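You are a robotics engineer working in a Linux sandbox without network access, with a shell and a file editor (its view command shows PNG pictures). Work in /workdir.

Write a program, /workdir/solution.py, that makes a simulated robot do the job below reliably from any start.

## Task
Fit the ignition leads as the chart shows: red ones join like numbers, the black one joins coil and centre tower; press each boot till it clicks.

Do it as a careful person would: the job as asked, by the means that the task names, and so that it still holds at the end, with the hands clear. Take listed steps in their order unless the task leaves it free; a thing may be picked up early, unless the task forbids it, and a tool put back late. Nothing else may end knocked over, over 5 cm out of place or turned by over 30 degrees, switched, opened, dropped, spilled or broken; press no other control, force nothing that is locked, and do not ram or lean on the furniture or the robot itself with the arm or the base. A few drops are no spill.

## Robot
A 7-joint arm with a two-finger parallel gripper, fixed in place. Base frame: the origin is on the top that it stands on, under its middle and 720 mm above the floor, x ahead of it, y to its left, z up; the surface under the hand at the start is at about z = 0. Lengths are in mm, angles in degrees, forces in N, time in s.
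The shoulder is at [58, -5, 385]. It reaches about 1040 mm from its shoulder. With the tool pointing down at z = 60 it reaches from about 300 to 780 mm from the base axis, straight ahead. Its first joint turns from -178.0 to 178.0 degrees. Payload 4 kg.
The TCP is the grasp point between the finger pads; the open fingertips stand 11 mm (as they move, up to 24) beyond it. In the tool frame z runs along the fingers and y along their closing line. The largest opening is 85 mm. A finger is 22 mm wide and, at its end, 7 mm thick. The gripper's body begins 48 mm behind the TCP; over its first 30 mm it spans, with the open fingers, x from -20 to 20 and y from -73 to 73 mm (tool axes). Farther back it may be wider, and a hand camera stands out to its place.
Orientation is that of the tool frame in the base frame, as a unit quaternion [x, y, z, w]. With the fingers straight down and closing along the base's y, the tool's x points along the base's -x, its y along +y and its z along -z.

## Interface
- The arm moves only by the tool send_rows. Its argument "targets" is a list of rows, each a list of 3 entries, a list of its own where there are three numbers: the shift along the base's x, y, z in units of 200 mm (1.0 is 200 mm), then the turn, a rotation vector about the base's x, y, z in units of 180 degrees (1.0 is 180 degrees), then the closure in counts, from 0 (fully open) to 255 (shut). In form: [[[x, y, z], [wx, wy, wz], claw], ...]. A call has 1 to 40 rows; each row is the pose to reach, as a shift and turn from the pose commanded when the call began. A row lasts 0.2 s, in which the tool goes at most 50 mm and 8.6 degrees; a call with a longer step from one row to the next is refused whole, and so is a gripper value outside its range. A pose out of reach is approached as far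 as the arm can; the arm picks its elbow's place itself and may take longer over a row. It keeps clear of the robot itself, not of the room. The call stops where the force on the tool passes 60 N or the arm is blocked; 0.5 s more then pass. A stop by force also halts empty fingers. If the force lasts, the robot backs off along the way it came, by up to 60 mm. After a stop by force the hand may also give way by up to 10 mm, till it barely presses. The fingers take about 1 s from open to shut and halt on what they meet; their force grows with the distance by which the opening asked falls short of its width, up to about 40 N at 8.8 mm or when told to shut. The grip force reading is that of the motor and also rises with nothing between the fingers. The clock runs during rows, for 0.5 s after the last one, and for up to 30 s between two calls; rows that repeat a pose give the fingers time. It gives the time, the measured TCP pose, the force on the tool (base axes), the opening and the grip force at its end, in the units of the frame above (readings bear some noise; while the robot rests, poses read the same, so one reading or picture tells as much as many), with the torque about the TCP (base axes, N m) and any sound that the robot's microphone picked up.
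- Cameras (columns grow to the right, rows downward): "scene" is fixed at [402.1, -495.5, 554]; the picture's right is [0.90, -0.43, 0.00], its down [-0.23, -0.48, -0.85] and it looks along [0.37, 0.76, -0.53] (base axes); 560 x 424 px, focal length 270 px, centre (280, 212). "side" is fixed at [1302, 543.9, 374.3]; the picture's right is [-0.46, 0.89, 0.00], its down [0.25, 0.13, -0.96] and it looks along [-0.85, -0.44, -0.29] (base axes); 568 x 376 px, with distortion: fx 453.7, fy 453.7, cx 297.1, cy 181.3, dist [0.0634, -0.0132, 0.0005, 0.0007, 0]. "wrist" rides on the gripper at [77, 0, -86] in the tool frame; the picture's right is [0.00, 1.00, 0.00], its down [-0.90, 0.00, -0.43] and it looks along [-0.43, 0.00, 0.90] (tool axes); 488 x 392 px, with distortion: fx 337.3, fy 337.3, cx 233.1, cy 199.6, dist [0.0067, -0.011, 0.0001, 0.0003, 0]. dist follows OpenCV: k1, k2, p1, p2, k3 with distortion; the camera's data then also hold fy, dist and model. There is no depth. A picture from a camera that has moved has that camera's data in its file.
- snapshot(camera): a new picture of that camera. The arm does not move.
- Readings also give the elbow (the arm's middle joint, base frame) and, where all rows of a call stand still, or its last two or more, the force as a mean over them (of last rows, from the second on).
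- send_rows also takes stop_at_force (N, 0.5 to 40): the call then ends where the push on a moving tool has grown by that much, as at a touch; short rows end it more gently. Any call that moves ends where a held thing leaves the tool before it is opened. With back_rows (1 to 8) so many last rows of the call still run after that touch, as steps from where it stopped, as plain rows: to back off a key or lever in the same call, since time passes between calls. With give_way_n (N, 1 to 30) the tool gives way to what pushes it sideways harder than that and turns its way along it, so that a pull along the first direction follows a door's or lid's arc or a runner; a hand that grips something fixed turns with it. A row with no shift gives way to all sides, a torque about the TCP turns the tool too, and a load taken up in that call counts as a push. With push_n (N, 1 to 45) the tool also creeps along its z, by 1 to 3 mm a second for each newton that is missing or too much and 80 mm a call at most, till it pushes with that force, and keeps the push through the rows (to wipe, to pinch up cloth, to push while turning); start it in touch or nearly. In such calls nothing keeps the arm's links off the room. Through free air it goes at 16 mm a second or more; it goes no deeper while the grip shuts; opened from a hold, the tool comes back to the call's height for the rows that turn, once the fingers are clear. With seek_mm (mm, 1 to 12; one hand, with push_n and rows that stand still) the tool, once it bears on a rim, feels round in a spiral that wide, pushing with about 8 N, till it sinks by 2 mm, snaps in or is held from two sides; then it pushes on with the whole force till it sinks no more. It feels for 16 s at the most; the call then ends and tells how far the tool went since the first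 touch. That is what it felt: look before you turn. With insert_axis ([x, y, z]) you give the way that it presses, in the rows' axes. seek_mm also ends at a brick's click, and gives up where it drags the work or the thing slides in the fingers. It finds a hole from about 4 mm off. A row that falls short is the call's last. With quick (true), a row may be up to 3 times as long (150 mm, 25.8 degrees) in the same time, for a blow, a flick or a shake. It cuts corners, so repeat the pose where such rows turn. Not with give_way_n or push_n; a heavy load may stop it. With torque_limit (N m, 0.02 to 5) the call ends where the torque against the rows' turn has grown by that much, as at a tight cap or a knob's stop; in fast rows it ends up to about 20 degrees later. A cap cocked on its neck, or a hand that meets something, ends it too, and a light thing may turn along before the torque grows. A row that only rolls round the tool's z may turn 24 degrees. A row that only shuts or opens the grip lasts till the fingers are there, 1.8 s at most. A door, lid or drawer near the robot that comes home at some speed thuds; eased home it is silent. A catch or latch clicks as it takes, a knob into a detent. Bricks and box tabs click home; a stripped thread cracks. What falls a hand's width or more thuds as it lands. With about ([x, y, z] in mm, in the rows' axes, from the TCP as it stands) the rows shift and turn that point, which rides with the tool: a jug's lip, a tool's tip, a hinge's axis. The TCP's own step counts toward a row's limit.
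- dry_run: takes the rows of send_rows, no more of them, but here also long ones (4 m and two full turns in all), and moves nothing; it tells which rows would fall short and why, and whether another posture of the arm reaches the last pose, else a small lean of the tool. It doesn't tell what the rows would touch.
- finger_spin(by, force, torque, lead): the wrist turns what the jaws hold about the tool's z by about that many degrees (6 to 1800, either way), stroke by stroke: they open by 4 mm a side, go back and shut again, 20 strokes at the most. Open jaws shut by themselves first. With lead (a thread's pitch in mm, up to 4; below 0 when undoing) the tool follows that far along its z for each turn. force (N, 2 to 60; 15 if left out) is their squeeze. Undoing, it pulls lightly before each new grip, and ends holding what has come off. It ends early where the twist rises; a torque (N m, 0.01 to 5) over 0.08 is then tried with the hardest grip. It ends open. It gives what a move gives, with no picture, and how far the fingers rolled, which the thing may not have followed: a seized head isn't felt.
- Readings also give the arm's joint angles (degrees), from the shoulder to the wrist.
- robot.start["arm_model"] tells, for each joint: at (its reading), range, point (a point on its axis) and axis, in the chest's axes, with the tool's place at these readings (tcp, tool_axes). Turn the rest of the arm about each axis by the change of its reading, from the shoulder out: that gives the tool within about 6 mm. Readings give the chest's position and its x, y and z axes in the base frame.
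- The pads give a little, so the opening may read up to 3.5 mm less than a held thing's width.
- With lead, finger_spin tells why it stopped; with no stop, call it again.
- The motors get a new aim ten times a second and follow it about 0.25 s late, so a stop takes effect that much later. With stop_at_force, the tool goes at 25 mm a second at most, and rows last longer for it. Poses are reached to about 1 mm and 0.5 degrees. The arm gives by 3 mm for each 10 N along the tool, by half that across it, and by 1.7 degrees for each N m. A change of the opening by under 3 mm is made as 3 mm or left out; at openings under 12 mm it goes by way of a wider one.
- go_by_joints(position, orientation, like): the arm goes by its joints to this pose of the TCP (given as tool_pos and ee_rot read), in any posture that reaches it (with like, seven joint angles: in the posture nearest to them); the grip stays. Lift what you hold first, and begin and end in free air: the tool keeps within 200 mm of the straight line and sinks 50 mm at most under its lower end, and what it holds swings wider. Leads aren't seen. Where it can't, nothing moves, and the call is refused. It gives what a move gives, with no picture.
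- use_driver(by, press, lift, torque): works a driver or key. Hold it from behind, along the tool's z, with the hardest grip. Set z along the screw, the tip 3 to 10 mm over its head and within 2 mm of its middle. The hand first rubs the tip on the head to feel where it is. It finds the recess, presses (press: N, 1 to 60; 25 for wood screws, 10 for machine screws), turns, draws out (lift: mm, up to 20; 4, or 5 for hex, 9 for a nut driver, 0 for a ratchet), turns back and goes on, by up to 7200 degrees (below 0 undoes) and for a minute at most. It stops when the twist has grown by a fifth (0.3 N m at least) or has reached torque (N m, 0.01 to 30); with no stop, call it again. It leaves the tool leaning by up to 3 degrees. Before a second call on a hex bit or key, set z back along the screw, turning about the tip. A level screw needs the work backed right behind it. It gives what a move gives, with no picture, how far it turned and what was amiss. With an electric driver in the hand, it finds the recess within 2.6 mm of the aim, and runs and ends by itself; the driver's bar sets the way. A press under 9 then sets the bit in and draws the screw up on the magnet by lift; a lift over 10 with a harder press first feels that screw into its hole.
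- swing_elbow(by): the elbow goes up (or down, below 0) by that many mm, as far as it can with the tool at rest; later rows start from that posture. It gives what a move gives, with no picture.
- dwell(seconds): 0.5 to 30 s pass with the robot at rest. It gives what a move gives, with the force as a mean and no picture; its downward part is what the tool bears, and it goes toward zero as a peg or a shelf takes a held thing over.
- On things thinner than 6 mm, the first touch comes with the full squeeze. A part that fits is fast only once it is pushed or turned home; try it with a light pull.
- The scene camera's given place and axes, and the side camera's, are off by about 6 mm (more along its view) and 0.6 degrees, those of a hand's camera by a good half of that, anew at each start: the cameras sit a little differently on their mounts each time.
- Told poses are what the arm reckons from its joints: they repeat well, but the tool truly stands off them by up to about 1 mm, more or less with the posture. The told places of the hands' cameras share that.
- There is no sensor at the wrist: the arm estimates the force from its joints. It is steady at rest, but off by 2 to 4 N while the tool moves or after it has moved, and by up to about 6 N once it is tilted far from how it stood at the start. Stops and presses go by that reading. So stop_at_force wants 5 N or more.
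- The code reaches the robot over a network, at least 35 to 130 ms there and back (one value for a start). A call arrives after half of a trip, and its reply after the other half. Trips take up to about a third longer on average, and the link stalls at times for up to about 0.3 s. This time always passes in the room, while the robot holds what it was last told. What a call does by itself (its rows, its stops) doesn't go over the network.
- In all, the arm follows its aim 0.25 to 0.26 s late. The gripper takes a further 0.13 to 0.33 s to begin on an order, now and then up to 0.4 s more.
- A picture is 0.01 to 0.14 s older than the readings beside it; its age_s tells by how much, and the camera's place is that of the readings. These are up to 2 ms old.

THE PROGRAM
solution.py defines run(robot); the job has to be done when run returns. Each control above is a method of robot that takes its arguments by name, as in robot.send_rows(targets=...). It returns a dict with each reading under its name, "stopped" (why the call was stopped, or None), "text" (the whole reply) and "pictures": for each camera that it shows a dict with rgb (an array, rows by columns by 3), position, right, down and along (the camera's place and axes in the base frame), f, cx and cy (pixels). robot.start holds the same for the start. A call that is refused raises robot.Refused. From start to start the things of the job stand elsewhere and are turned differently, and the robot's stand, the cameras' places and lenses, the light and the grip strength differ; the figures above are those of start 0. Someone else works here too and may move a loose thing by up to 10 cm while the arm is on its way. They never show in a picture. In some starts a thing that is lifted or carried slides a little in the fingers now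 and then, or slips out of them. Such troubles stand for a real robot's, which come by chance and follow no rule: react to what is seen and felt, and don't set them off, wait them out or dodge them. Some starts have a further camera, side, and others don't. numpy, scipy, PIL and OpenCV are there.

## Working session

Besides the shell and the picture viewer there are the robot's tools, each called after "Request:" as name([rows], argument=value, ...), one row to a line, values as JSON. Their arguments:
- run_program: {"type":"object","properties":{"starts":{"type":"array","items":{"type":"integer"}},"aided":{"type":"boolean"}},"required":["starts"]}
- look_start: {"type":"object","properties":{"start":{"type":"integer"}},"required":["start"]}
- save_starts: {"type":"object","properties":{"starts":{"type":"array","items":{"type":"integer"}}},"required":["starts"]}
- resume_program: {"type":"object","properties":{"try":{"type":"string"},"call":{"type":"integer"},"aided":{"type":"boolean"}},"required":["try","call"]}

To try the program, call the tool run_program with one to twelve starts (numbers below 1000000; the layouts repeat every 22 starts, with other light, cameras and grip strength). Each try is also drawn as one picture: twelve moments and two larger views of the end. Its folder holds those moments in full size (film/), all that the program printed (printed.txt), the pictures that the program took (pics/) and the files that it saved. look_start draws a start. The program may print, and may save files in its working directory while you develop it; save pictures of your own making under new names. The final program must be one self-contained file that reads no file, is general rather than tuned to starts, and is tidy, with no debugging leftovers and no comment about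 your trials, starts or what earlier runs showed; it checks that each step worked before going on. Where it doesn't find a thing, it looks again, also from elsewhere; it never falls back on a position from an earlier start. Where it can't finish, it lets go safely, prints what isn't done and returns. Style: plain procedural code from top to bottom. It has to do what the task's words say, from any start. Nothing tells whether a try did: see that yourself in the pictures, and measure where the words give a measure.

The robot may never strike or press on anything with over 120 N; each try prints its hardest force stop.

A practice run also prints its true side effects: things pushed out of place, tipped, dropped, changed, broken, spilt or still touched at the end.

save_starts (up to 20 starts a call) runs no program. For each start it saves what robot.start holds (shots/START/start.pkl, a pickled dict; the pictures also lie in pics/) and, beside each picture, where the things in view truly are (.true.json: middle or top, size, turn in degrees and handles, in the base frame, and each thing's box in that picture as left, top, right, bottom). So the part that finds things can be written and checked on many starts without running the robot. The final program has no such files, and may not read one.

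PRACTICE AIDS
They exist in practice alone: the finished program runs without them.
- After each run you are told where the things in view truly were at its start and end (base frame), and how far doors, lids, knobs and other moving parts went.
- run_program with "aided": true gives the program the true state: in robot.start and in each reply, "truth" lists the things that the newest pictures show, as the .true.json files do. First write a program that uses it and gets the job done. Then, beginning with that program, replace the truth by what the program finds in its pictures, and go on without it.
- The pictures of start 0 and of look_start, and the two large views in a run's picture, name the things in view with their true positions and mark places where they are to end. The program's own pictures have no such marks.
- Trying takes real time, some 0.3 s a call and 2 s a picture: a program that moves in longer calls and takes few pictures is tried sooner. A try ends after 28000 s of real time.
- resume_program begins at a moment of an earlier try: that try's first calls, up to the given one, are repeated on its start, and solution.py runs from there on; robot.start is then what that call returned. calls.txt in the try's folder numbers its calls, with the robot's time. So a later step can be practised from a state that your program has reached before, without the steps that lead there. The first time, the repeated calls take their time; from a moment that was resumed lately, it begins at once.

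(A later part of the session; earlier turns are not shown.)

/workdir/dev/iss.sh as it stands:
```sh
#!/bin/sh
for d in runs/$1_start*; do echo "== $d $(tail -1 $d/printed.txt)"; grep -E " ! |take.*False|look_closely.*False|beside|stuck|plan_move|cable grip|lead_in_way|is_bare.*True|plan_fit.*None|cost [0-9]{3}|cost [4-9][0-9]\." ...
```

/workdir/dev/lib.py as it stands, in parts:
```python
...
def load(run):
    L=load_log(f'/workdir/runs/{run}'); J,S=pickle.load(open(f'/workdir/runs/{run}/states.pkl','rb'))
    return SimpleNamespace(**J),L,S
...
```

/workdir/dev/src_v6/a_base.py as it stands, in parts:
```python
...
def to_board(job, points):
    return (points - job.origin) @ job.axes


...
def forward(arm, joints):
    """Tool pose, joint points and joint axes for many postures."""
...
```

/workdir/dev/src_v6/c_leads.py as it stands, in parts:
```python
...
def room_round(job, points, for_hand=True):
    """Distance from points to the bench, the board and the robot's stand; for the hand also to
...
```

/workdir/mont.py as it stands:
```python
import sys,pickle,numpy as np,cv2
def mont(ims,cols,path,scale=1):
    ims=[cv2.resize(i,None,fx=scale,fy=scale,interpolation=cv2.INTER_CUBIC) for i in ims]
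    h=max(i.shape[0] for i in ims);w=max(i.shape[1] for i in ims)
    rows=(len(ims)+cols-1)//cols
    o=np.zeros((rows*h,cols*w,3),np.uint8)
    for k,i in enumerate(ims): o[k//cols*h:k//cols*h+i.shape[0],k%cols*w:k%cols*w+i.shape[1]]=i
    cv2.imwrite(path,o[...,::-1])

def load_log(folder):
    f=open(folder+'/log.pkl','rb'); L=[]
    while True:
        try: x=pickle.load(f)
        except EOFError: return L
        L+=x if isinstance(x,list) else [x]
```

View /workdir/m.png

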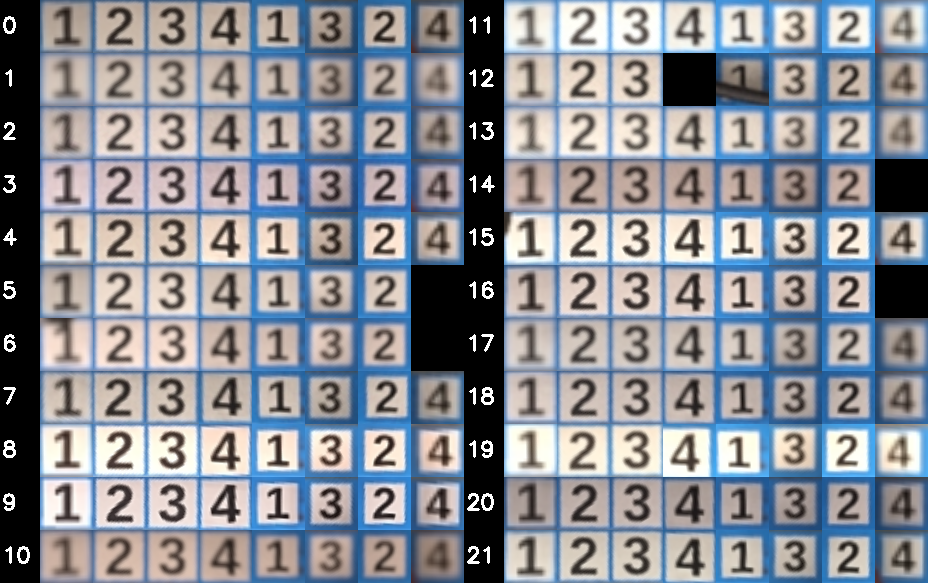

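Request:
run_program(starts=[198,179,180,181,183,184,185,189,190,191,192,193], aided=true)

```text
start 198: the program ran to its end; ended at 1179 s after 548 calls; force stops 0; side effects: none; picture: runs/023_start198/film.png
truly, at the start (base frame, mm): red ignition lead middle [631.0, 135.0, 4.0]; red lead boot middle [459.0, -50.0, 8.0], turned 137.0 degrees; red lead boot middle [802.0, 319.0, 8.0], turned 137.0 degrees; red ignition lead middle [544.0, 94.0, 4.0]; red lead boot middle [370.0, -88.0, 8.0], turned 136.0 degrees; red lead boot middle [719.0, 276.0, 8.0], turned 136.0 degrees; red ignition lead middle [596.0, 233.0, 4.0]; red lead boot middle [427.0, 45.0, 8.0], turned 138.0 degrees; red lead boot middle [765.0, 420.0, 8.0], turned 138.0 degrees; red ignition lead middle [438.0, 142.0, 4.0]; red lead boot middle [245.0, -20.0, 8.0], turned 130.0 degrees; red lead boot middle [630.0, 305.0, 8.0], turned 130.0 degrees; black ignition lead middle [559.0, 271.0, 5.0]; black lead boot middle [439.0, 169.0, 8.0], turned 130.0 degrees; black lead boot middle [678.0, 372.0, 8.0], turned 130.0 degrees
truly, at the end (base frame, mm): red ignition lead middle [418.0, 316.0, 237.0]; red lead boot middle [382.0, 249.0, 101.0], turned 147.0 degrees; red lead boot middle [469.0, 370.0, 119.0], turned -152.0 degrees; red ignition lead middle [386.0, 247.0, 222.0]; red lead boot middle [280.0, 147.0, 100.0], turned 127.0 degrees; red lead boot middle [502.0, 337.0, 119.0], turned -49.0 degrees; red ignition lead middle [378.0, 271.0, 236.0]; red lead boot middle [331.0, 198.0, 100.0], turned 158.0 degrees; red lead boot middle [436.0, 337.0, 119.0], turned -126.0 degrees; red ignition lead middle [345.0, 204.0, 216.0]; red lead boot middle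 [229.0, 96.0, 100.0], turned 157.0 degrees; red lead boot middle [469.0, 304.0, 119.0], turned -88.0 degrees; black ignition lead middle [519.0, 388.0, 210.0]; black lead boot middle [572.0, 439.0, 135.0], turned -159.0 degrees; black lead boot middle [469.0, 337.0, 127.0], turned -21.0 degrees
All five leads are fitted.
fitted 10 misses 3 time 1178.8

start 179: the program ran to its end; ended at 1026 s after 469 calls; force stops 0; side effects: none; picture: runs/023_start179/film.png
truly, at the start (base frame, mm): red ignition lead middle [658.0, 162.0, 4.0]; red lead boot middle [475.0, -11.0, 8.0], turned 134.0 degrees; red lead boot middle [841.0, 335.0, 8.0], turned 133.0 degrees; red ignition lead middle [518.0, 106.0, 4.0]; red lead boot middle [328.0, -60.0, 8.0], turned 130.0 degrees; red lead boot middle [705.0, 275.0, 8.0], turned 132.0 degrees; red ignition lead middle [570.0, 181.0, 8.0]; red lead boot middle [462.0, -44.0, 22.0], turned 165.0 degrees; red lead boot middle [717.0, 384.0, 8.0], turned 140.0 degrees; red ignition lead middle [444.0, 144.0, 8.0]; red lead boot middle [291.0, -56.0, 10.0], turned 133.0 degrees; red lead boot middle [599.0, 342.0, 9.0], turned -39.0 degrees; black ignition lead middle [551.0, 276.0, 5.0]; black lead boot middle [443.0, 162.0, 8.0], turned 137.0 degrees; black lead boot middle [660.0, 390.0, 8.0], turned 137.0 degrees
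truly, at the end (base frame, mm): red ignition lead middle [376.0, 272.0, 237.0]; red lead boot middle [331.0, 198.0, 100.0], turned 128.0 degrees; red lead boot middle [436.0, 337.0, 119.0], turned -71.0 degrees; red ignition lead middle [385.0, 242.0, 222.0]; red lead boot middle [280.0, 147.0, 100.0], turned -147.0 degrees; red lead boot middle [502.0, 337.0, 119.0], turned -23.0 degrees; red ignition lead middle [417.0, 315.0, 237.0]; red lead boot middle [382.0, 249.0, 99.0], turned 150.0 degrees; red lead boot middle [469.0, 370.0, 119.0], turned -107.0 degrees; red ignition lead middle [347.0, 198.0, 216.0]; red lead boot middle [229.0, 97.0, 100.0], turned -77.0 degrees; red lead boot middle [469.0, 304.0, 119.0], turned 174.0 degrees; black ignition lead middle [519.0, 389.0, 210.0]; black lead boot middle [572.0, 439.0, 135.0], turned -158.0 degrees; black lead boot middle [469.0, 337.0, 127.0], turned -29.0 degrees
All five leads are fitted.
fitted 10 misses 0 time 1026.2

start 180: the program ran to its end; ended at 1054 s after 480 calls; force stops 0; side effects: none; picture: runs/023_start180/film.png
truly, at the start (base frame, mm): red ignition lead middle [578.0, -82.0, 4.0]; red lead boot middle [761.0, -256.0, 8.0], turned -133.0 degrees; red lead boot middle [395.0, 90.0, 8.0], turned -133.0 degrees; red ignition lead middle [658.0, -289.0, 5.0]; red lead boot middle [805.0, -491.0, 9.0], turned -134.0 degrees; red lead boot middle [537.0, -69.0, 9.0], turned -150.0 degrees; red ignition lead middle [535.0, -144.0, 7.0]; red lead boot middle [731.0, -298.0, 9.0], turned -126.0 degrees; red lead boot middle [374.0, 48.0, 8.0], turned -147.0 degrees; red ignition lead middle [570.0, -271.0, 4.0]; red lead boot middle [736.0, -460.0, 8.0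], turned -139.0 degrees; red lead boot middle [403.0, -81.0, 8.0], turned -139.0 degrees; black ignition lead middle [391.0, -109.0, 5.0]; black lead boot middle [493.0, -229.0, 8.0], turned -139.0 degrees; black lead boot middle [289.0, 10.0, 8.0], turned -139.0 degrees; lead chart middle [300.0, -474.0, 133.0], turned 129.0 degrees
truly, at the end (base frame, mm): red ignition lead middle [392.0, -290.0, 238.0]; red lead boot middle [458.0, -325.0, 100.0], turned -113.0 degrees; red lead boot middle [337.0, -238.0, 119.0], turned -15.0 degrees; red ignition lead middle [464.0, -324.0, 222.0]; red lead boot middle [560.0, -427.0, 99.0], turned -93.0 degrees; red lead boot middle [371.0, -205.0, 119.0], turned 112.0 degrees; red ignition lead middle [436.0, -330.0, 235.0]; red lead boot middle [509.0, -376.0, 99.0], turned -102.0 degrees; red lead boot middle [370.0, -271.0, 119.0], turned -81.0 degrees; red ignition lead middle [505.0, -362.0, 215.0]; red lead boot middle [611.0, -478.0, 99.0], turned -93.0 degrees; red lead boot middle [404.0, -238.0, 119.0], turned -14.0 degrees; black ignition lead middle [320.0, -190.0, 211.0]; black lead boot middle [370.0, -238.0, 127.0], turned -78.0 degrees; black lead boot middle [268.0, -135.0, 135.0], turned 90.0 degrees
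All five leads are fitted.
fitted 10 misses 1 time 1053.5

start 181: the program ran to its end; ended at 1025 s after 458 calls; force stops 0; side effects: none; picture: runs/023_start181/film.png
truly, at the start (base frame, mm): red ignition lead middle [596.0, 169.0, 8.0]; red lead boot middle [359.0, 100.0, 10.0], turned 91.0 degrees; red lead boot middle [794.0, 312.0, 8.0], turned 141.0 degrees; red ignition lead middle [551.0, 78.0, 4.0]; red lead boot middle [437.0, -142.0, -2.0], turned 144.0 degrees; red lead boot middle [711.0, 271.0, 8.0], turned 135.0 degrees; red ignition lead middle [583.0, 185.0, 4.0]; red lead boot middle [402.0, 10.0, 8.0], turned 134.0 degrees; red lead boot middle [765.0, 360.0, 8.0], turned 134.0 degrees; red ignition lead middle [447.0, 87.0, 4.0]; red lead boot middle [284.0, -105.0, 8.0], turned 140.0 degrees; red lead boot middle [609.0, 280.0, 8.0], turned 140.0 degrees; black ignition lead middle [564.0, 263.0, 5.0]; black lead boot middle [447.0, 159.0, 8.0], turned 132.0 degrees; black lead boot middle [681.0, 368.0, 8.0], turned 132.0 degrees
truly, at the end (base frame, mm): red ignition lead middle [416.0, 317.0, 236.0]; red lead boot middle [382.0, 249.0, 99.0], turned 147.0 degrees; red lead boot middle [469.0, 370.0, 119.0], turned -172.0 degrees; red ignition lead middle [375.0, 276.0, 236.0]; red lead boot middle [331.0, 199.0, 99.0], turned 107.0 degrees; red lead boot middle [436.0, 337.0, 119.0], turned -65.0 degrees; red ignition lead middle [385.0, 244.0, 222.0]; red lead boot middle [280.0, 148.0, 99.0], turned -176.0 degrees; red lead boot middle [502.0, 337.0, 119.0], turned -22.0 degrees; red ignition lead middle [346.0, 203.0, 215.0]; red lead boot middle [229.0, 96.0, 99.0], turned 158.0 degrees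; red lead boot middle [469.0, 304.0, 119.0], turned -88.0 degrees; black ignition lead middle [519.0, 393.0, 209.0]; black lead boot middle [572.0, 439.0, 135.0], turned -172.0 degrees; black lead boot middle [469.0, 337.0, 127.0], turned -32.0 degrees
All five leads are fitted.
fitted 10 misses 0 time 1025.4

start 183: the program ran to its end; ended at 1301 s after 578 calls; force stops 0; side effects: none; picture: runs/023_start183/film.png
truly, at the start (base frame, mm): red ignition lead middle [488.0, -59.0, 5.0]; red lead boot middle [665.0, -235.0, 8.0], turned 39.0 degrees; red lead boot middle [280.0, 81.0, 9.0], turned -119.0 degrees; red ignition lead middle [559.0, -205.0, 4.0]; red lead boot middle [721.0, -390.0, 8.0], turned -153.0 degrees; red lead boot middle [347.0, -76.0, 8.0], turned -113.0 degrees; red ignition lead middle [506.0, -150.0, 8.0]; red lead boot middle [658.0, -351.0, 8.0], turned -141.0 degrees; red lead boot middle [362.0, 57.0, 10.0], turned -153.0 degrees; red ignition lead middle [531.0, -275.0, 4.0]; red lead boot middle [715.0, -446.0, 8.0], turned -133.0 degrees; red lead boot middle [346.0, -103.0, 8.0], turned -133.0 degrees; black ignition lead middle [379.0, -182.0, 5.0]; black lead boot middle [494.0, -289.0, 8.0], turned -133.0 degrees; black lead boot middle [265.0, -75.0, 8.0], turned -133.0 degrees; lead chart middle [211.0, -458.0, 133.0], turned 138.0 degrees
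truly, at the end (base frame, mm): red ignition lead middle [468.0, -398.0, 216.0]; red lead boot middle [575.0, -513.0, 99.0], turned -138.0 degrees; red lead boot middle [368.0, -273.0, 119.0], turned 57.0 degrees; red ignition lead middle [425.0, -357.0, 221.0]; red lead boot middle [524.0, -462.0, 99.0], turned -103.0 degrees; red lead boot middle [335.0, -240.0, 119.0], turned 12.0 degrees; red ignition lead middle [354.0, -322.0, 237.0]; red lead boot middle [423.0, -361.0, 99.0], turned -123.0 degrees; red lead boot middle [302.0, -273.0, 119.0], turned -59.0 degrees; red ignition lead middle [398.0, -368.0, 236.0]; red lead boot middle [473.0, -412.0, 100.0], turned -112.0 degrees; red lead boot middle [335.0, -306.0, 119.0], turned -20.0 degrees; black ignition lead middle [284.0, -225.0, 211.0]; black lead boot middle [335.0, -273.0, 127.0], turned -81.0 degrees; black lead boot middle [233.0, -170.0, 135.0], turned 112.0 degrees
All five leads are fitted.
fitted 10 misses 3 time 1300.6

start 184: the program ran to its end; ended at 1016 s after 447 calls; force stops 0; side effects: none; picture: runs/023_start184/film.png
truly, at the start (base frame, mm): red ignition lead middle [512.0, -160.0, 4.0]; red lead boot middle [695.0, -332.0, 8.0], turned -133.0 degrees; red lead boot middle [328.0, 12.0, 8.0], turned -133.0 degrees; red ignition lead middle [582.0, -277.0, 4.0]; red lead boot middle [761.0, -455.0, 8.0], turned -135.0 degrees; red lead boot middle [403.0, -100.0, 8.0], turned -135.0 degrees; red ignition lead middle [392.0, -160.0, 4.0]; red lead boot middle [572.0, -337.0, 8.0], turned -134.0 degrees; red lead boot middle [212.0, 16.0, 8.0], turned -135.0 degrees; red ignition lead middle [504.0, -287.0, 4.0]; red lead boot middle [684.0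, -464.0, 8.0], turned -134.0 degrees; red lead boot middle [324.0, -111.0, 8.0], turned -134.0 degrees; black ignition lead middle [359.0, -235.0, 5.0]; black lead boot middle [469.0, -347.0, 8.0], turned -136.0 degrees; black lead boot middle [250.0, -122.0, 8.0], turned -136.0 degrees
truly, at the end (base frame, mm): red ignition lead middle [322.0, -359.0, 237.0]; red lead boot middle [387.0, -396.0, 99.0], turned -112.0 degrees; red lead boot middle [267.0, -308.0, 119.0], turned -59.0 degrees; red ignition lead middle [394.0, -394.0, 222.0]; red lead boot middle [489.0, -498.0, 99.0], turned -47.0 degrees; red lead boot middle [300.0, -276.0, 119.0], turned 67.0 degrees; red ignition lead middle [435.0, -432.0, 216.0]; red lead boot middle [540.0, -549.0, 99.0], turned -102.0 degrees; red lead boot middle [333.0, -309.0, 119.0], turned 10.0 degrees; red ignition lead middle [364.0, -402.0, 236.0]; red lead boot middle [438.0, -447.0, 99.0], turned -113.0 degrees; red lead boot middle [300.0, -342.0, 120.0], turned -38.0 degrees; black ignition lead middle [248.0, -260.0, 210.0]; black lead boot middle [299.0, -308.0, 127.0], turned -101.0 degrees; black lead boot middle [198.0, -206.0, 135.0], turned 111.0 degrees
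All five leads are fitted.
fitted 10 misses 0 time 1016.1

start 185: the program ran to its end; ended at 1039 s after 469 calls; force stops 0; side effects: none; picture: runs/023_start185/film.png
truly, at the start (base frame, mm): red ignition lead middle [65.0, 575.0, 4.0]; red lead boot middle [239.0, 757.0, 8.0], turned -44.0 degrees; red lead boot middle [-109.0, 393.0, 8.0], turned -44.0 degrees; red ignition lead middle [169.0, 618.0, 4.0]; red lead boot middle [333.0, 809.0, 8.0], turned -41.0 degrees; red lead boot middle [5.0, 427.0, 8.0], turned -41.0 degrees; red ignition lead middle [156.0, 533.0, 4.0]; red lead boot middle [322.0, 723.0, 8.0], turned -41.0 degrees; red lead boot middle [-9.0, 343.0, 8.0], turned -41.0 degrees; red ignition lead middle [226.0, 577.0, 4.0]; red lead boot middle [393.0, 767.0, 8.0], turned -41.0 degrees; red lead boot middle [60.0, 388.0, 8.0], turned -41.0 degrees; black ignition lead middle [138.0, 412.0, 5.0]; black lead boot middle [244.0, 528.0, 8.0], turned -42.0 degrees; black lead boot middle [32.0, 296.0, 8.0], turned -42.0 degrees
truly, at the end (base frame, mm): red ignition lead middle [345.0, 512.0, 211.0]; red lead boot middle [238.0, 403.0, 119.0], turned -32.0 degrees; red lead boot middle [478.0, 611.0, 99.0], turned 108.0 degrees; red ignition lead middle [290.0, 393.0, 237.0]; red lead boot middle [325.0, 458.0, 99.0], turned -23.0 degrees; red lead boot middle [238.0, 338.0, 119.0], turned 73.0 degrees; red ignition lead middle [321.0, 462.0, 221.0]; red lead boot middle [427.0, 560.0, 99.0], turned -3.0 degrees; red lead boot middle [205.0, 371.0, 119.0], turned 103.0 degrees; red ignition lead middle [331.0, 435.0, 236.0]; red lead boot middle [376.0, 509.0, 99.0], turned -13.0 degrees; red lead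 boot middle [271.0, 370.0, 119.0], turned 73.0 degrees; black ignition lead middle [189.0, 320.0, 210.0]; black lead boot middle [135.0, 269.0, 135.0], turned 14.0 degrees; black lead boot middle [238.0, 370.0, 127.0], turned 169.0 degrees
All five leads are fitted.
fitted 10 misses 0 time 1039.0

start 189: the program ran to its end; ended at 1068 s after 488 calls; force stops 0; side effects: none; picture: runs/023_start189/film.png
truly, at the start (base frame, mm): red ignition lead middle [545.0, 243.0, 4.0]; red lead boot middle [797.0, 243.0, 8.0], turned -90.0 degrees; red lead boot middle [293.0, 244.0, 8.0], turned -90.0 degrees; red ignition lead middle [555.0, 203.0, 4.0]; red lead boot middle [807.0, 203.0, 8.0], turned -90.0 degrees; red lead boot middle [303.0, 203.0, 8.0], turned -90.0 degrees; red ignition lead middle [467.0, 173.0, 4.0]; red lead boot middle [720.0, 169.0, 8.0], turned -91.0 degrees; red lead boot middle [215.0, 176.0, 8.0], turned -91.0 degrees; red ignition lead middle [587.0, 151.0, 4.0]; red lead boot middle [839.0, 159.0, 8.0], turned -88.0 degrees; red lead boot middle [335.0, 143.0, 8.0], turned -88.0 degrees; black ignition lead middle [379.0, 118.0, 5.0]; black lead boot middle [536.0, 102.0, 8.0], turned -96.0 degrees; black lead boot middle [223.0, 133.0, 8.0], turned -96.0 degrees; lead chart middle [497.0, -204.0, 133.0], turned 177.0 degrees
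truly, at the end (base frame, mm): red ignition lead middle [612.0, 2.0, 214.0]; red lead boot middle [770.0, -6.0, 99.0], turned -58.0 degrees; red lead boot middle [453.0, 17.0, 119.0], turned 8.0 degrees; red ignition lead middle [482.0, -28.0, 237.0]; red lead boot middle [554.0, -6.0, 99.0], turned -77.0 degrees; red lead boot middle [407.0, -29.0, 119.0], turned 37.0 degrees; red ignition lead middle [553.0, -1.0, 221.0]; red lead boot middle [698.0, -6.0, 99.0], turned -67.0 degrees; red lead boot middle [407.0, 17.0, 119.0], turned 43.0 degrees; red ignition lead middle [540.0, -26.0, 235.0]; red lead boot middle [626.0, -6.0, 99.0], turned -57.0 degrees; red lead boot middle [453.0, -30.0, 119.0], turned -17.0 degrees; black ignition lead middle [355.0, -14.0, 210.0]; black lead boot middle [429.0, -6.0, 128.0], turned -75.0 degrees; black lead boot middle [285.0, -6.0, 135.0], turned 158.0 degrees
All five leads are fitted.
fitted 10 misses 1 time 1068.0

start 190: the program ran to its end; ended at 1102 s after 517 calls; force stops 0; side effects: none; picture: runs/023_start190/film.png
truly, at the start (base frame, mm): red ignition lead middle [595.0, 135.0, 4.0]; red lead boot middle [429.0, -55.0, 8.0], turned 139.0 degrees; red lead boot middle [763.0, 323.0, 8.0], turned 138.0 degrees; red ignition lead middle [498.0, 88.0, 4.0]; red lead boot middle [317.0, -87.0, 8.0], turned 133.0 degrees; red lead boot middle [666.0, 275.0, 8.0], turned 142.0 degrees; red ignition lead middle [566.0, 211.0, 4.0]; red lead boot middle [395.0, 25.0, 8.0], turned 137.0 degrees; red lead boot middle [736.0, 397.0, 8.0], turned 137.0 degrees; red ignition lead middle [456.0, 152.0, 4.0]; red lead boot middle [270.0, -18.0, 8.0], turned 132.0 degrees; red lead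 boot middle [643.0, 321.0, 8.0], turned 132.0 degrees; black ignition lead middle [562.0, 287.0, 5.0]; black lead boot middle [451.0, 175.0, 8.0], turned 135.0 degrees; black lead boot middle [673.0, 398.0, 8.0], turned 135.0 degrees; lead chart middle [337.0, 509.0, 133.0], turned 38.0 degrees
truly, at the end (base frame, mm): red ignition lead middle [386.0, 246.0, 221.0]; red lead boot middle [280.0, 147.0, 99.0], turned 157.0 degrees; red lead boot middle [502.0, 337.0, 119.0], turned -89.0 degrees; red ignition lead middle [377.0, 273.0, 237.0]; red lead boot middle [331.0, 198.0, 100.0], turned 127.0 degrees; red lead boot middle [436.0, 337.0, 119.0], turned -110.0 degrees; red ignition lead middle [347.0, 199.0, 217.0]; red lead boot middle [229.0, 96.0, 99.0], turned 88.0 degrees; red lead boot middle [469.0, 304.0, 119.0], turned 112.0 degrees; red ignition lead middle [415.0, 317.0, 237.0]; red lead boot middle [382.0, 249.0, 100.0], turned 148.0 degrees; red lead boot middle [469.0, 371.0, 119.0], turned -64.0 degrees; black ignition lead middle [520.0, 396.0, 208.0]; black lead boot middle [572.0, 439.0, 135.0], turned -177.0 degrees; black lead boot middle [469.0, 337.0, 127.0], turned -32.0 degrees
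All five leads are fitted.
fitted 10 misses 1 time 1102.3

start 191: the program ran to its end; ended at 1248 s after 593 calls; force stops 0; side effects: none; picture: runs/023_start191/film.png
truly, at the start (base frame, mm): red ignition lead middle [607.0, 147.0, 4.0]; red lead boot middle [438.0, -40.0, 8.0], turned 138.0 degrees; red lead boot middle [776.0, 334.0, 8.0], turned 138.0 degrees; red ignition lead middle [447.0, 83.0, 4.0]; red lead boot middle [241.0, -63.0, 8.0], turned 125.0 degrees; red lead boot middle [653.0, 228.0, 8.0], turned 125.0 degrees; red ignition lead middle [586.0, 272.0, 11.0]; red lead boot middle [540.0, 28.0, 9.0], turned 1.0 degrees; red lead boot middle [692.0, 497.0, 9.0], turned 146.0 degrees; red ignition lead middle [542.0, 214.0, 4.0]; red lead boot middle [357.0, 45.0, 8.0], turned 141.0 degrees; red lead boot middle [738.0, 372.0, 8.0], turned 132.0 degrees; black ignition lead middle [560.0, 266.0, 5.0]; black lead boot middle [441.0, 164.0, 8.0], turned 134.0 degrees; black lead boot middle [689.0, 355.0, 8.0], turned 122.0 degrees; lead chart middle [282.0, 422.0, 133.0], turned 49.0 degrees
truly, at the end (base frame, mm): red ignition lead middle [377.0, 274.0, 236.0]; red lead boot middle [331.0, 198.0, 99.0], turned 128.0 degrees; red lead boot middle [436.0, 337.0, 119.0], turned -107.0 degrees; red ignition lead middle [386.0, 246.0, 223.0]; red lead boot middle [280.0, 147.0, 100.0], turned 102.0 degrees; red lead boot middle [502.0, 337.0, 119.0], turned -31.0 degrees; red ignition lead middle [417.0, 315.0, 238.0]; red lead boot middle [382.0, 249.0, 99.0], turned 28.0 degrees; red lead boot middle [469.0, 370.0, 119.0], turned -37.0 degrees; red ignition lead middle [345.0, 202.0, 215.0]; red lead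 boot middle [229.0, 97.0, 99.0], turned -158.0 degrees; red lead boot middle [469.0, 304.0, 119.0], turned -121.0 degrees; black ignition lead middle [519.0, 390.0, 210.0]; black lead boot middle [572.0, 439.0, 135.0], turned -165.0 degrees; black lead boot middle [469.0, 337.0, 127.0], turned -22.0 degrees
All five leads are fitted.
fitted 10 misses 4 time 1247.5

start 192: the program ran to its end; ended at 1008 s after 469 calls; force stops 0; side effects: none; picture: runs/023_start192/film.png
truly, at the start (base frame, mm): red ignition lead middle [623.0, 133.0, 4.0]; red lead boot middle [446.0, -47.0, 8.0], turned 135.0 degrees; red lead boot middle [799.0, 313.0, 8.0], turned 135.0 degrees; red ignition lead middle [553.0, 93.0, 4.0]; red lead boot middle [378.0, -88.0, 8.0], turned 136.0 degrees; red lead boot middle [727.0, 275.0, 8.0], turned 136.0 degrees; red ignition lead middle [572.0, 189.0, 4.0]; red lead boot middle [395.0, 9.0, 8.0], turned 136.0 degrees; red lead boot middle [748.0, 369.0, 8.0], turned 136.0 degrees; red ignition lead middle [442.0, 134.0, 4.0]; red lead boot middle [257.0, -36.0, 8.0], turned 132.0 degrees; red lead boot middle [628.0, 305.0, 8.0], turned 132.0 degrees; black ignition lead middle [560.0, 283.0, 5.0]; black lead boot middle [451.0, 169.0, 8.0], turned 137.0 degrees; black lead boot middle [668.0, 397.0, 8.0], turned 136.0 degrees
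truly, at the end (base frame, mm): red ignition lead middle [386.0, 247.0, 221.0]; red lead boot middle [280.0, 147.0, 99.0], turned 137.0 degrees; red lead boot middle [502.0, 337.0, 119.0], turned -87.0 degrees; red ignition lead middle [417.0, 315.0, 238.0]; red lead boot middle [382.0, 249.0, 100.0], turned 137.0 degrees; red lead boot middle [469.0, 370.0, 119.0], turned -91.0 degrees; red ignition lead middle [343.0, 200.0, 215.0]; red lead boot middle [229.0, 96.0, 99.0], turned -137.0 degrees; red lead boot middle [469.0, 304.0, 119.0], turned -22.0 degrees; red ignition lead middle [377.0, 272.0, 236.0]; red lead boot middle [331.0, 198.0, 99.0], turned 157.0 degrees; red lead boot middle [436.0, 337.0, 119.0], turned -126.0 degrees; black ignition lead middle [519.0, 397.0, 208.0]; black lead boot middle [572.0, 439.0, 135.0], turned -172.0 degrees; black lead boot middle [469.0, 337.0, 127.0], turned -30.0 degrees
All five leads are fitted.
fitted 10 misses 0 time 1007.9

start 193: the program ran to its end; ended at 1229 s after 545 calls; force stops 0; side effects: none; picture: runs/023_start193/film.png
truly, at the start (base frame, mm): red ignition lead middle [448.0, -118.0, 4.0]; red lead boot middle [608.0, -312.0, 8.0], turned -139.0 degrees; red lead boot middle [305.0, 89.0, 8.0], turned -148.0 degrees; red ignition lead middle [655.0, -201.0, 7.0]; red lead boot middle [855.0, -354.0, 8.0], turned -130.0 degrees; red lead boot middle [452.0, -52.0, 10.0], turned -136.0 degrees; red ignition lead middle [536.0, -99.0, 4.0]; red lead boot middle [720.0, -269.0, 8.0], turned -126.0 degrees; red lead boot middle [372.0, 92.0, 8.0], turned -141.0 degrees; red ignition lead middle [552.0, -173.0, 6.0]; red lead boot middle [729.0, -352.0, 9.0],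 turned -140.0 degrees; red lead boot middle [375.0, 7.0, 9.0], turned 44.0 degrees; black ignition lead middle [388.0, -102.0, 5.0]; black lead boot middle [502.0, -211.0, 8.0], turned -134.0 degrees; black lead boot middle [275.0, 7.0, 8.0], turned -134.0 degrees
truly, at the end (base frame, mm): red ignition lead middle [390.0, -293.0, 236.0]; red lead boot middle [458.0, -325.0, 99.0], turned -113.0 degrees; red lead boot middle [337.0, -237.0, 119.0], turned -53.0 degrees; red ignition lead middle [465.0, -325.0, 221.0]; red lead boot middle [560.0, -428.0, 99.0], turned -34.0 degrees; red lead boot middle [371.0, -205.0, 119.0], turned 112.0 degrees; red ignition lead middle [503.0, -363.0, 216.0]; red lead boot middle [611.0, -478.0, 99.0], turned -137.0 degrees; red lead boot middle [403.0, -238.0, 119.0], turned 42.0 degrees; red ignition lead middle [442.0, -331.0, 236.0]; red lead boot middle [509.0, -377.0, 99.0], turned -13.0 degrees; red lead boot middle [370.0, -271.0, 119.0], turned -177.0 degrees; black ignition lead middle [317.0, -190.0, 211.0]; black lead boot middle [370.0, -237.0, 127.0], turned -111.0 degrees; black lead boot middle [268.0, -135.0, 135.0], turned 142.0 degrees
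All five leads are fitted.
fitted 10 misses 3 time 1228.5
```

```bash
cd /workdir && mkdir -p dev/src_v7 && cp src/* dev/src_v7/ && sh dev/iss.sh 023 190
```

```text
== runs/023_start179 fitted 10 misses 0 time 1026.2
== runs/023_start180 fitted 10 misses 1 time 1053.5
 443.5   ! stopped in row 3: the held thing left the tool [] [-0.7  1.3  4.4] [ 11.   55.8  34.5 115.8 -59.1   3.5  19.3] [-79.8 -97.5  71.5]
== runs/023_start181 fitted 10 misses 0 time 1025.4
== runs/023_start183 fitted 10 misses 3 time 1300.6
 358.9   ! stopped in row 2: FORCE [] [-2.2  0.1  2.2] [ -4.2  62.7  23.7 101.3 -26.8  60.4 117.1] [ 138.6 -142.3   45.6]
 358.9 take [pic 37] False w 30.4 miss [ 11.6   0.6 -12.6] held [ 8.8  0.  34.1] 45.0
 387.3 plan_fit [pic 41] tower 3 mouth [ 165. -127.    8.] slant 35 roll -37 depth 6.5 open 30 head 60 trail -172 e00 long 0 grasp 33.0 cost 52.6
 401.7 plan_fit [pic 44] tower 3 mouth [ 165. -127.    7.] slant 35 roll -19 depth 6.5 open 30 head 60 trail -172 e00 long 0 grasp 32.4 cost 49.4
 401.7 plan_move [pic 44] cost 1.2 red grip [ 43. -66. 131.] z [-0.4  0.6 -0.7] end [  27. -112.  144.] tail [ 132. -111.   34.]
 427.3   cable grip w 5.6 [pic 45]
 630.1   ! None ['row 8 (row 8: joint 2, 7 at its end ; short by 6.0 mm and 6.0 degrees)'] [-3.2 -1.2 -0.6] [  45.   126.1  127.5  116.9  -71.1   92.5 -175.6] [ 11.4 -94.8 183.4]
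== runs/023_start184 fitted 10 misses 0 time 1016.1
== runs/023_start185 fitted 10 misses 0 time 1039.0
== runs/023_start189 fitted 10 misses 1 time 1068.0
 848.7   ! stopped in row 3: the held thing left the tool [] [-0.4 -0.7  0.4] [ 23.7  63.2  -7.   89.4 -20.8  67.  157.7] [ 128.6 -281.6   80.8]
== runs/023_start190 fitted 10 misses 1 time 1102.3
 176.0 take [pic 21] False w 0.0 miss [-0.2  0.7  0.3] held [ 9.3  0.  35. ] 45.2
 203.5 plan_fit [pic 25] tower 4 mouth [ 208. -123.    7.] slant 45 roll -39 depth 4.5 open 30 head 50 trail -171 e00 long 0 grasp 26.6 cost 40.6
 281.5 press [pic 32] beside 1.3:0,0,1 1.6:-1,0,8 3.2:0,0,11
 288.5 press [pic 33] beside 2.7:1,0,0 2.9:0,-2,7 3.9:0,0,12
== runs/023_start191 fitted 10 misses 4 time 1247.5
 129.0 plan_fit [pic 18] None
 148.3 plan_fit [pic 24] None
 163.0 plan_fit [pic 28] tower 4 mouth [228. -47.   7.] slant 35 roll -27 depth 6.5 open 30 head 50 trail -171 e00 long 0 grasp 626.5 cost 953.8
 177.8 plan_fit [pic 31] tower 4 mouth [228. -47.   6.] slant 45 roll -27 depth 6.5 open 30 head 50 trail -171 e00 long 0 grasp 626.8 cost 946.9
 177.8 plan_move [pic 31] cost 3.6 red grip [ 80. -61. 182.] z [ 0.1 -0.  -1. ] end [  20. -155.  193.] tail [203. -54.  44.]
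 202.4   cable grip w 5.5 [pic 32]
 568.6 take [pic 66] False w 24.0 miss [ 2.8  0.2 -2.5] held [ 5.9  0.  35.6] 55.1
1112.9   ! stopped in row 2: the held thing left the tool [] [ 1.7  1.3 -0.2] [ 15.2  54.9 -13.2  91.9   3.8  26.3 -10.6] [   7.9 -110.3   70.5]
== runs/023_start192 fitted 10 misses 0 time 1007.9
== runs/023_start193 fitted 10 misses 3 time 1228.5
 355.4   ! stopped in row 4: FORCE [] [ 0.4 -3.7  5.2] [  3.   67.   31.   90.3 -39.   71.9 109.5] [ 112.6 -176.    42.1]
 355.4 take [pic 35] False w 32.1 miss [ 4.7 -0.4 -7.9] held [ 6.1  0.  34.5] 54.8
 418.2   ! stopped in row 4: FORCE [] [ 2.5 -0.6  3.2] [ -0.7  58.   25.  107.5 -45.5  50.7 135.9] [ 121.7 -166.8   40.6]
 418.2 take [pic 42] False w 30.4 miss [ 2.1 -0.5 -2.5] held [ 6.1  0.  34.5] 54.8
 447.3 plan_fit [pic 46] tower 3 mouth [ 138. -171.    8.] slant 55 roll -19 depth 6.5 open 30 head 50 trail -172 e00 long 0 grasp 36.4 cost 47.1
 705.5 take [pic 68] False w 7.1 miss [ 0.   0.2 -0.4] held [12.6 -0.  32.1] 34.9
== runs/023_start198 fitted 10 misses 3 time 1178.8
 162.8 take [pic 20] False w 31.2 miss [-0.  -2.2 -3.5] held [ 9.   0.  34.1] 44.7
 225.3 take [pic 27] False w 23.2 miss [ 1.  -4.9 -5.2] held [ 9.   0.  34.1] 44.7
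 253.3 plan_fit [pic 31] tower 4 mouth [ 186. -213.    7.] slant 55 roll 0 depth 6.5 open 30 head 50 trail -171 e00 long 0 grasp 25.9 cost 41.8
 671.7 look_closely [pic 69] False score 0.84 moved [0. 0. 0.] open 30 err [-7.6  3.5 43.1] tilt 41 true 39
```

View /workdir/runs/023_start191/film.png

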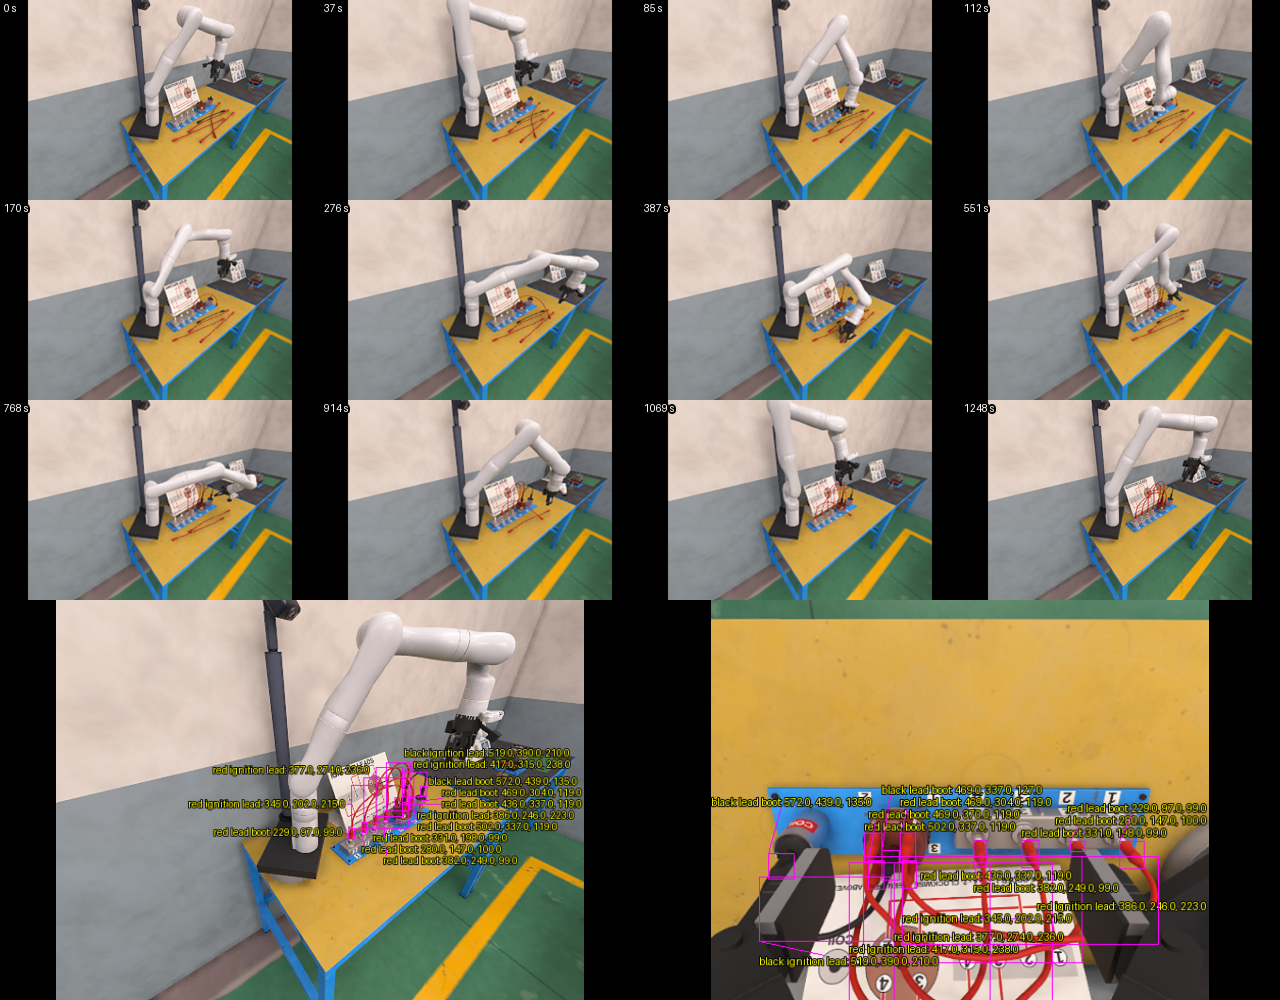

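```bash
cd /workdir && cut -c1-250 runs/023_start183/dev.txt | awk '{t=$1+0; if ($1 ~ /^[0-9]/) T=t; if (T>555&&T<720) print}'; ls runs/023_start183 runs/023_start183/film; cut -c1-250 runs/023_start198/dev.txt | awk '{t=$1+0; if ($1 ~ /^[0-9]/) T=t; if (T>630&&T<760) print}'
```

```text
 576.5 read_scene [pic 60, cpu 2.5] scene 8 high 806
        red -4  0.96 [ 155. -138.    8.] z0.00 |  0.95 [-379. -183.    8.] z0.00
        red 10  0.93 [-231. -257.    8.] z0.00 |  0.87 [ 312. -205.   11.] z0.05
        black 27  0.91 [214. -89.   8.] z0.00 |  0.85 [-148. -101.    8.] z0.00
 576.5 plan_fit [pic 60, cpu 1.1] centre tower mouth [-148. -101.    8.] slant 25 roll 0 depth 6.5 open 30 head 120 trail -145 e10 long 0 grasp 16.7 cost 21.1
 605.2 look_closely [pic 63, cpu 0.4] True score 0.85 moved [1.3 0.4 0. ] open 30 err [-1.9  0.4  0.5] tilt 90 true 90
 612.1 take [pic 63, cpu 0.0] True w 16.4 miss [-0.2 -0.5  0.1] held [16.6  0.  28.8] 25.2
 630.1   ! None ['out of reach, approached as far as the arm can: row 8 (row 8: joint 2, 7 at its end (1 is at the shoulder); short by 6.0 mm and 6.0 degrees)'] [-3.2 -1.2 -0.6] [  45.   126.1  127.5  116.9  -71.1   92.5 -175.6] [ 11.4 -94.8 183.4]
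 653.6 put_back [pic 63, cpu 0.0] 
 678.9 read_scene [pic 67, cpu 3.7] scene 9 high 773
        red 4  0.96 [ 155. -139.    8.] z0.00 |  0.96 [-379. -183.    8.] z0.00
        red 25  0.94 [-232. -260.    8.] z0.00 |  0.83 [ 311. -203.   12.] z0.10
        black 41  0.85 [-151.  -76.    8.] z0.00 |  0.84 [  97. -338.   -8.] z-0.23
 678.9 plan_fit [pic 67, cpu 1.1] centre tower mouth [-151.  -76.    8.] slant 25 roll 0 depth 6.5 open 30 head 120 trail -165 e01 long 0 grasp 2.0 cost 6.8
 708.1 look_closely [pic 70, cpu 0.5] True score 0.86 moved [ 1.1 -0.   0. ] open 30 err [-1.5  0.  -0.5] tilt 90 true 89
 714.8 take [pic 70, cpu 0.0] True w 16.4 miss [ 0.  -0.1 -0.3] held [16.7 -0.  28.8] 25.0
runs/023_start183:
calls.txt
dev.txt
film
film.png
log.pkl
pics
printed.txt
solution.py
states.pkl

runs/023_start183/film:
00_0s.png
01_34s.png
02_81s.png
03_127s.png
04_203s.png
05_292s.png
06_424s.png
07_597s.png
08_823s.png
09_964s.png
10_1132s.png
11_1301s.png
 643.2 is_bare [pic 66, cpu 0.0] plug 3 None
 643.2 read_scene [pic 66, cpu 2.3] scene 8 high 1825
        red -9  0.97 [-436.  -92.    8.] z0.00 |  0.97 [ 116. -138.    8.] z0.00
        red -3  0.95 [ 156. -221.    8.] z0.00 |  0.95 [-398. -231.    8.] z0.00
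        black -354 centre tower 0.80 [  0.   0. 102.] z-1.00 |  0.84 [-227.  -10.  122.] z-0.76
 643.2 plan_fit [pic 66, cpu 0.2] coil mouth [-227.  -10.  122.] slant 55 roll 15 depth 6.5 open 30 head 80 trail 180 e00 long 0 grasp 6.1 cost 9.1
 671.7 look_closely [pic 69, cpu 0.5] False score 0.84 moved [0. 0. 0.] open 30 err [-7.6  3.5 43.1] tilt 41 true 39
 677.7 put_back [pic 69, cpu 0.0] 
 690.2 read_scene [pic 73, cpu 3.3] scene 9 high 1977
        red -7  0.97 [-436.  -92.    8.] z0.00 |  0.95 [ 116. -137.    8.] z0.00
        red -5  0.96 [-398. -231.    8.] z0.00 |  0.95 [ 156. -221.    8.] z0.00
        black -335 centre tower 0.80 [  0.   0. 102.] z-1.00 |  0.77 [-226.  -19.   78.] z-0.73
 690.2 plan_fit [pic 73, cpu 0.5] coil mouth [-226.  -19.   78.] slant 55 roll 24 depth 6.5 open 30 head 80 trail 180 e00 long 0 grasp 3.0 cost 10.9
 718.5 look_closely [pic 76, cpu 0.6] True score 0.75 moved [1.6 0.3 0.3] open 30 err [-0.5 -0.9 -0.4] tilt 40 true 39
 725.6 take [pic 76, cpu 0.0] True w 17.6 miss [-0.4 -0.4  0.5] held [ 6.3  0.  34.7] 55.0
 747.5   above [pic 77]  w 17.6 true-model centre [-2.2 -0.2 -1.1] tilt 2
 759.5 press [pic 77, cpu 0.0] home 3.3:0,0,-1 7.3:0,0,0 9.5:2,-1,0 11.1:1,0,3 14.5:0,0,4 15.8:0,-1,10 16.7:-1,-3,13 21.1:-1,-1,13*
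```

View /workdir/runs/023_start183/film.png

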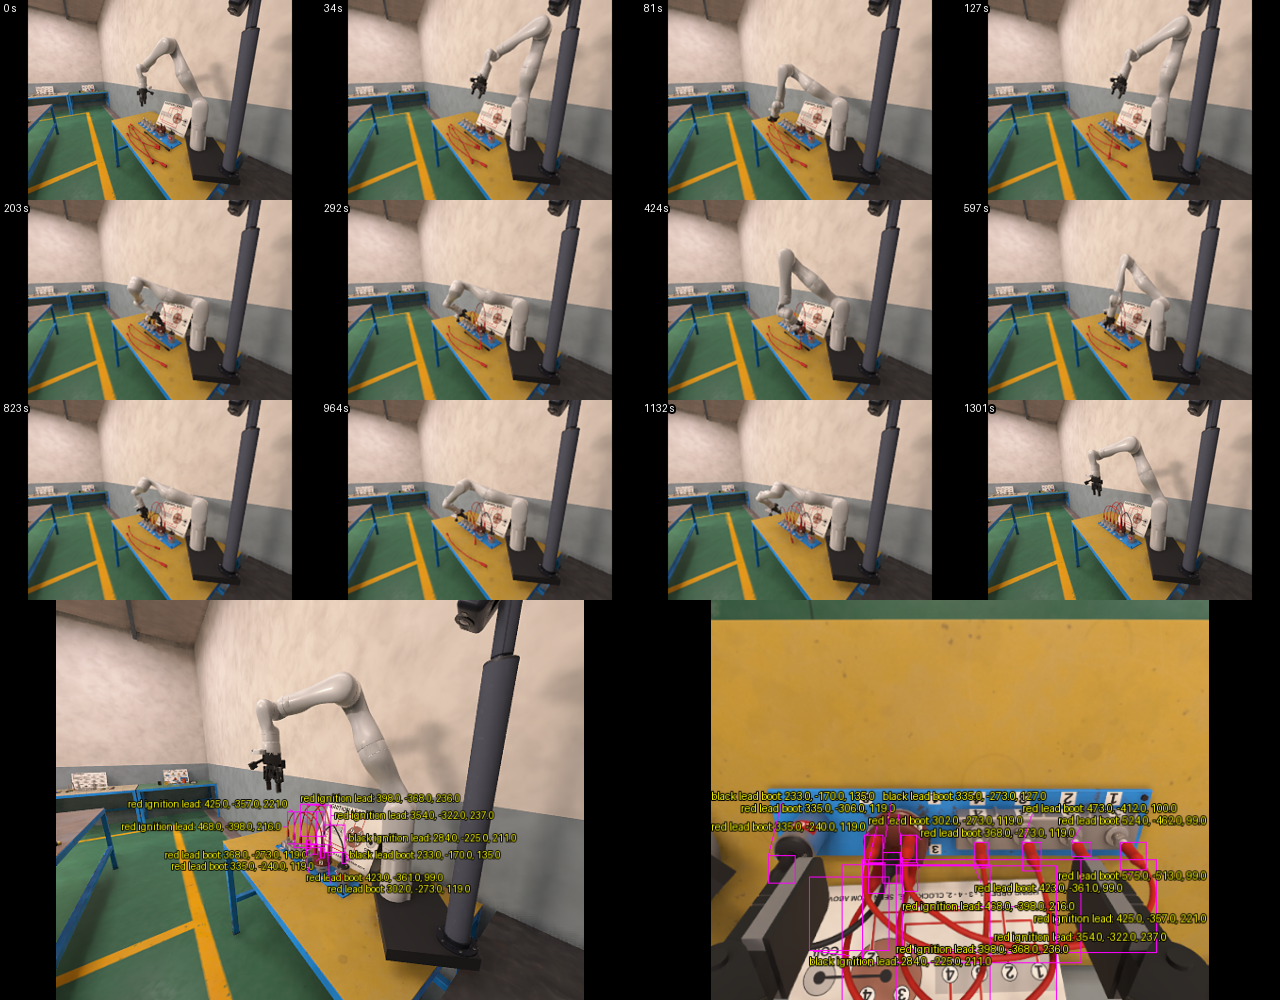

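```bash
cd /workdir && export OMP_NUM_THREADS=1 OPENBLAS_NUM_THREADS=1 && cat dev/t10.py; cat > dev/t41.py <<'EOF'
exec(open('/workdir/dev/lib.py').read())
for run,J in (('023_start183',[45.,126.1,127.5,116.9,-71.1,92.5,-175.6]),('022_start196',[-3.2,74.4,105.3,39.6,-87.5,117.5,-175.2]),('022_start178',[6.5,97.,71.,62.5,-34.6,25.7,-49.9])):
    job,L,S=load(run)
    p,r,pts,ax=forward(job.arm,np.array([J]))
    print(run,'base',pts[0,[2,3,4,5]].round(),'board',to_board(job,pts[0,[2,3,4,5]]).round(),room_round(job,pts[0,[2,3,4,5]]).round())
print(job.arm.limits)
EOF
python dev/t41.py; python dev/t10.py "[('023_start183',[8])]" 1
```

```text
from lib import *
for run,ks in eval(sys.argv[1]):
    job,L,S=load(run); print(run); SS=[x for x in S if x['kind']=='scene']; job.arm.limits[1,0]=-25; job.misses=dict.fromkeys(PAIRS,0)
    for k in ks:
        if k>=len(SS): break
        V=views_of(job,L,SS[k]); sc=read_scene(job,V); t=time.process_time()
        plan,_=plan_next(job,sc,next_pair(job))
        print('  %d %.1fs %s'%(k,time.process_time()-t,plan and show(job,plan)))
        if plan and len(sys.argv)>2: breakdown(job,sc,plan)
023_start183 base [[188. 112. 261.]
 [309. 227. 133.]
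 [407. 111. 276.]
 [457.  55. 350.]] board [[ 375. -169.  261.]
 [ 371. -336.  133.]
 [ 219. -324.  276.]
 [ 144. -319.  350.]] [110. 133. 276. 341.]
022_start196 base [[ 262.  -23.  441.]
 [ 466.  -36.  492.]
 [ 605. -174.  563.]
 [ 675. -243.  602.]] board [[ 230.  -26.  441.]
 [  77. -161.  492.]
 [-119. -163.  563.]
 [-218. -164.  602.]] [143. 351. 459. 480.]
022_start178 base [[ 269.   12.  359.]
 [ 475.   37.  328.]
 [ 582. -124.  250.]
 [ 636. -207.  214.]] board [[ 250. -153.  359.]
 [ 122. -318.  328.]
 [ -67. -279.  250.]
 [-165. -259.  214.]] [149. 328. 250. 214.]
[[-175.  175.]
 [ -25.  126.]
 [-175.  175.]
 [   2.  145.]
 [-175.  175.]
 [-117.  117.]
 [-175.  175.]]
023_start183
  8 1.3s centre tower mouth [-148. -101.    8.] slant 25 roll 0 depth 6.5 open 30 head 120 trail -145 e1 long 0 grasp 16.7 cost 21.1
     leg 0 [-57. -98. 213.] hand 0.0 rigid 0.0 arm 265 low 269 room 15 [ -2.  27.  35. 128. -64.  11.  49.]
     leg 1 [-87. -99. 100.] hand 2.1 rigid 0.0 arm 162 low 269 room 4 [-44.  46. -20. 124. -54. -23.  46.]
     leg 2 [-120. -100.   47.] hand 1.4 rigid 0.0 arm 123 low 285 room 22 [-45.  56. -20. 117. -49. -25.  45.]
     leg 3 [-120. -100.   27.] hand 0.9 rigid 0.0 arm 111 low 306 room 28 [-46.  59. -21. 116. -47. -28.  43.]
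     leg 4 [-120. -100.  110.] hand 0.9 rigid 0.0 arm 119 low 297 room 24 [-39.  45. -12. 118. -61. -14.  53.]
     leg 5 [ -24. -130.  200.] hand 2.8 rigid 0.0 arm 171 low 265 room 10 [ -58.   30.  -34.  125. -138.  -14.  -19.]
     leg 6 [  -5. -112.  191.] hand 2.7 rigid 0.0 arm 264 low 261 room 15 [  31.   44.   40.  129. -121.  -21.  -99.]
     leg 7 [ 20. -87. 179.] hand 0.0 rigid 0.0 arm 294 low 276 room 18 [  33.   64.   35.  110. -148.  -53. -111.]
     leg 8 [ 39. -68. 170.] hand 0.0 rigid 0.0 arm 299 low 309 room 21 [  43.   67.   45.  120. -154.  -38. -139.]
     leg 9 [  9. -16. 170.] hand 0.0 rigid 0.0 arm 288 low 298 room 20 [  38.   70.   50.  125. -149.  -26. -140.]
     leg 10 [  9. -16. 129.] hand 0.2 rigid 0.0 arm 287 low 301 room 21 [  37.   76.   47.  122. -151.  -24. -142.]
     leg 11 [ 36. -62. 146.] hand 0.0 rigid 0.0 arm 297 low 306 room 21 [  42.   71.   44.  120. -154.  -35. -141.]
     leg 12 [  67. -117.  196.] hand 0.0 rigid 0.0 arm 321 low 312 room 19 [  48.   62.   43.  116. -156.  -49. -138.]
```

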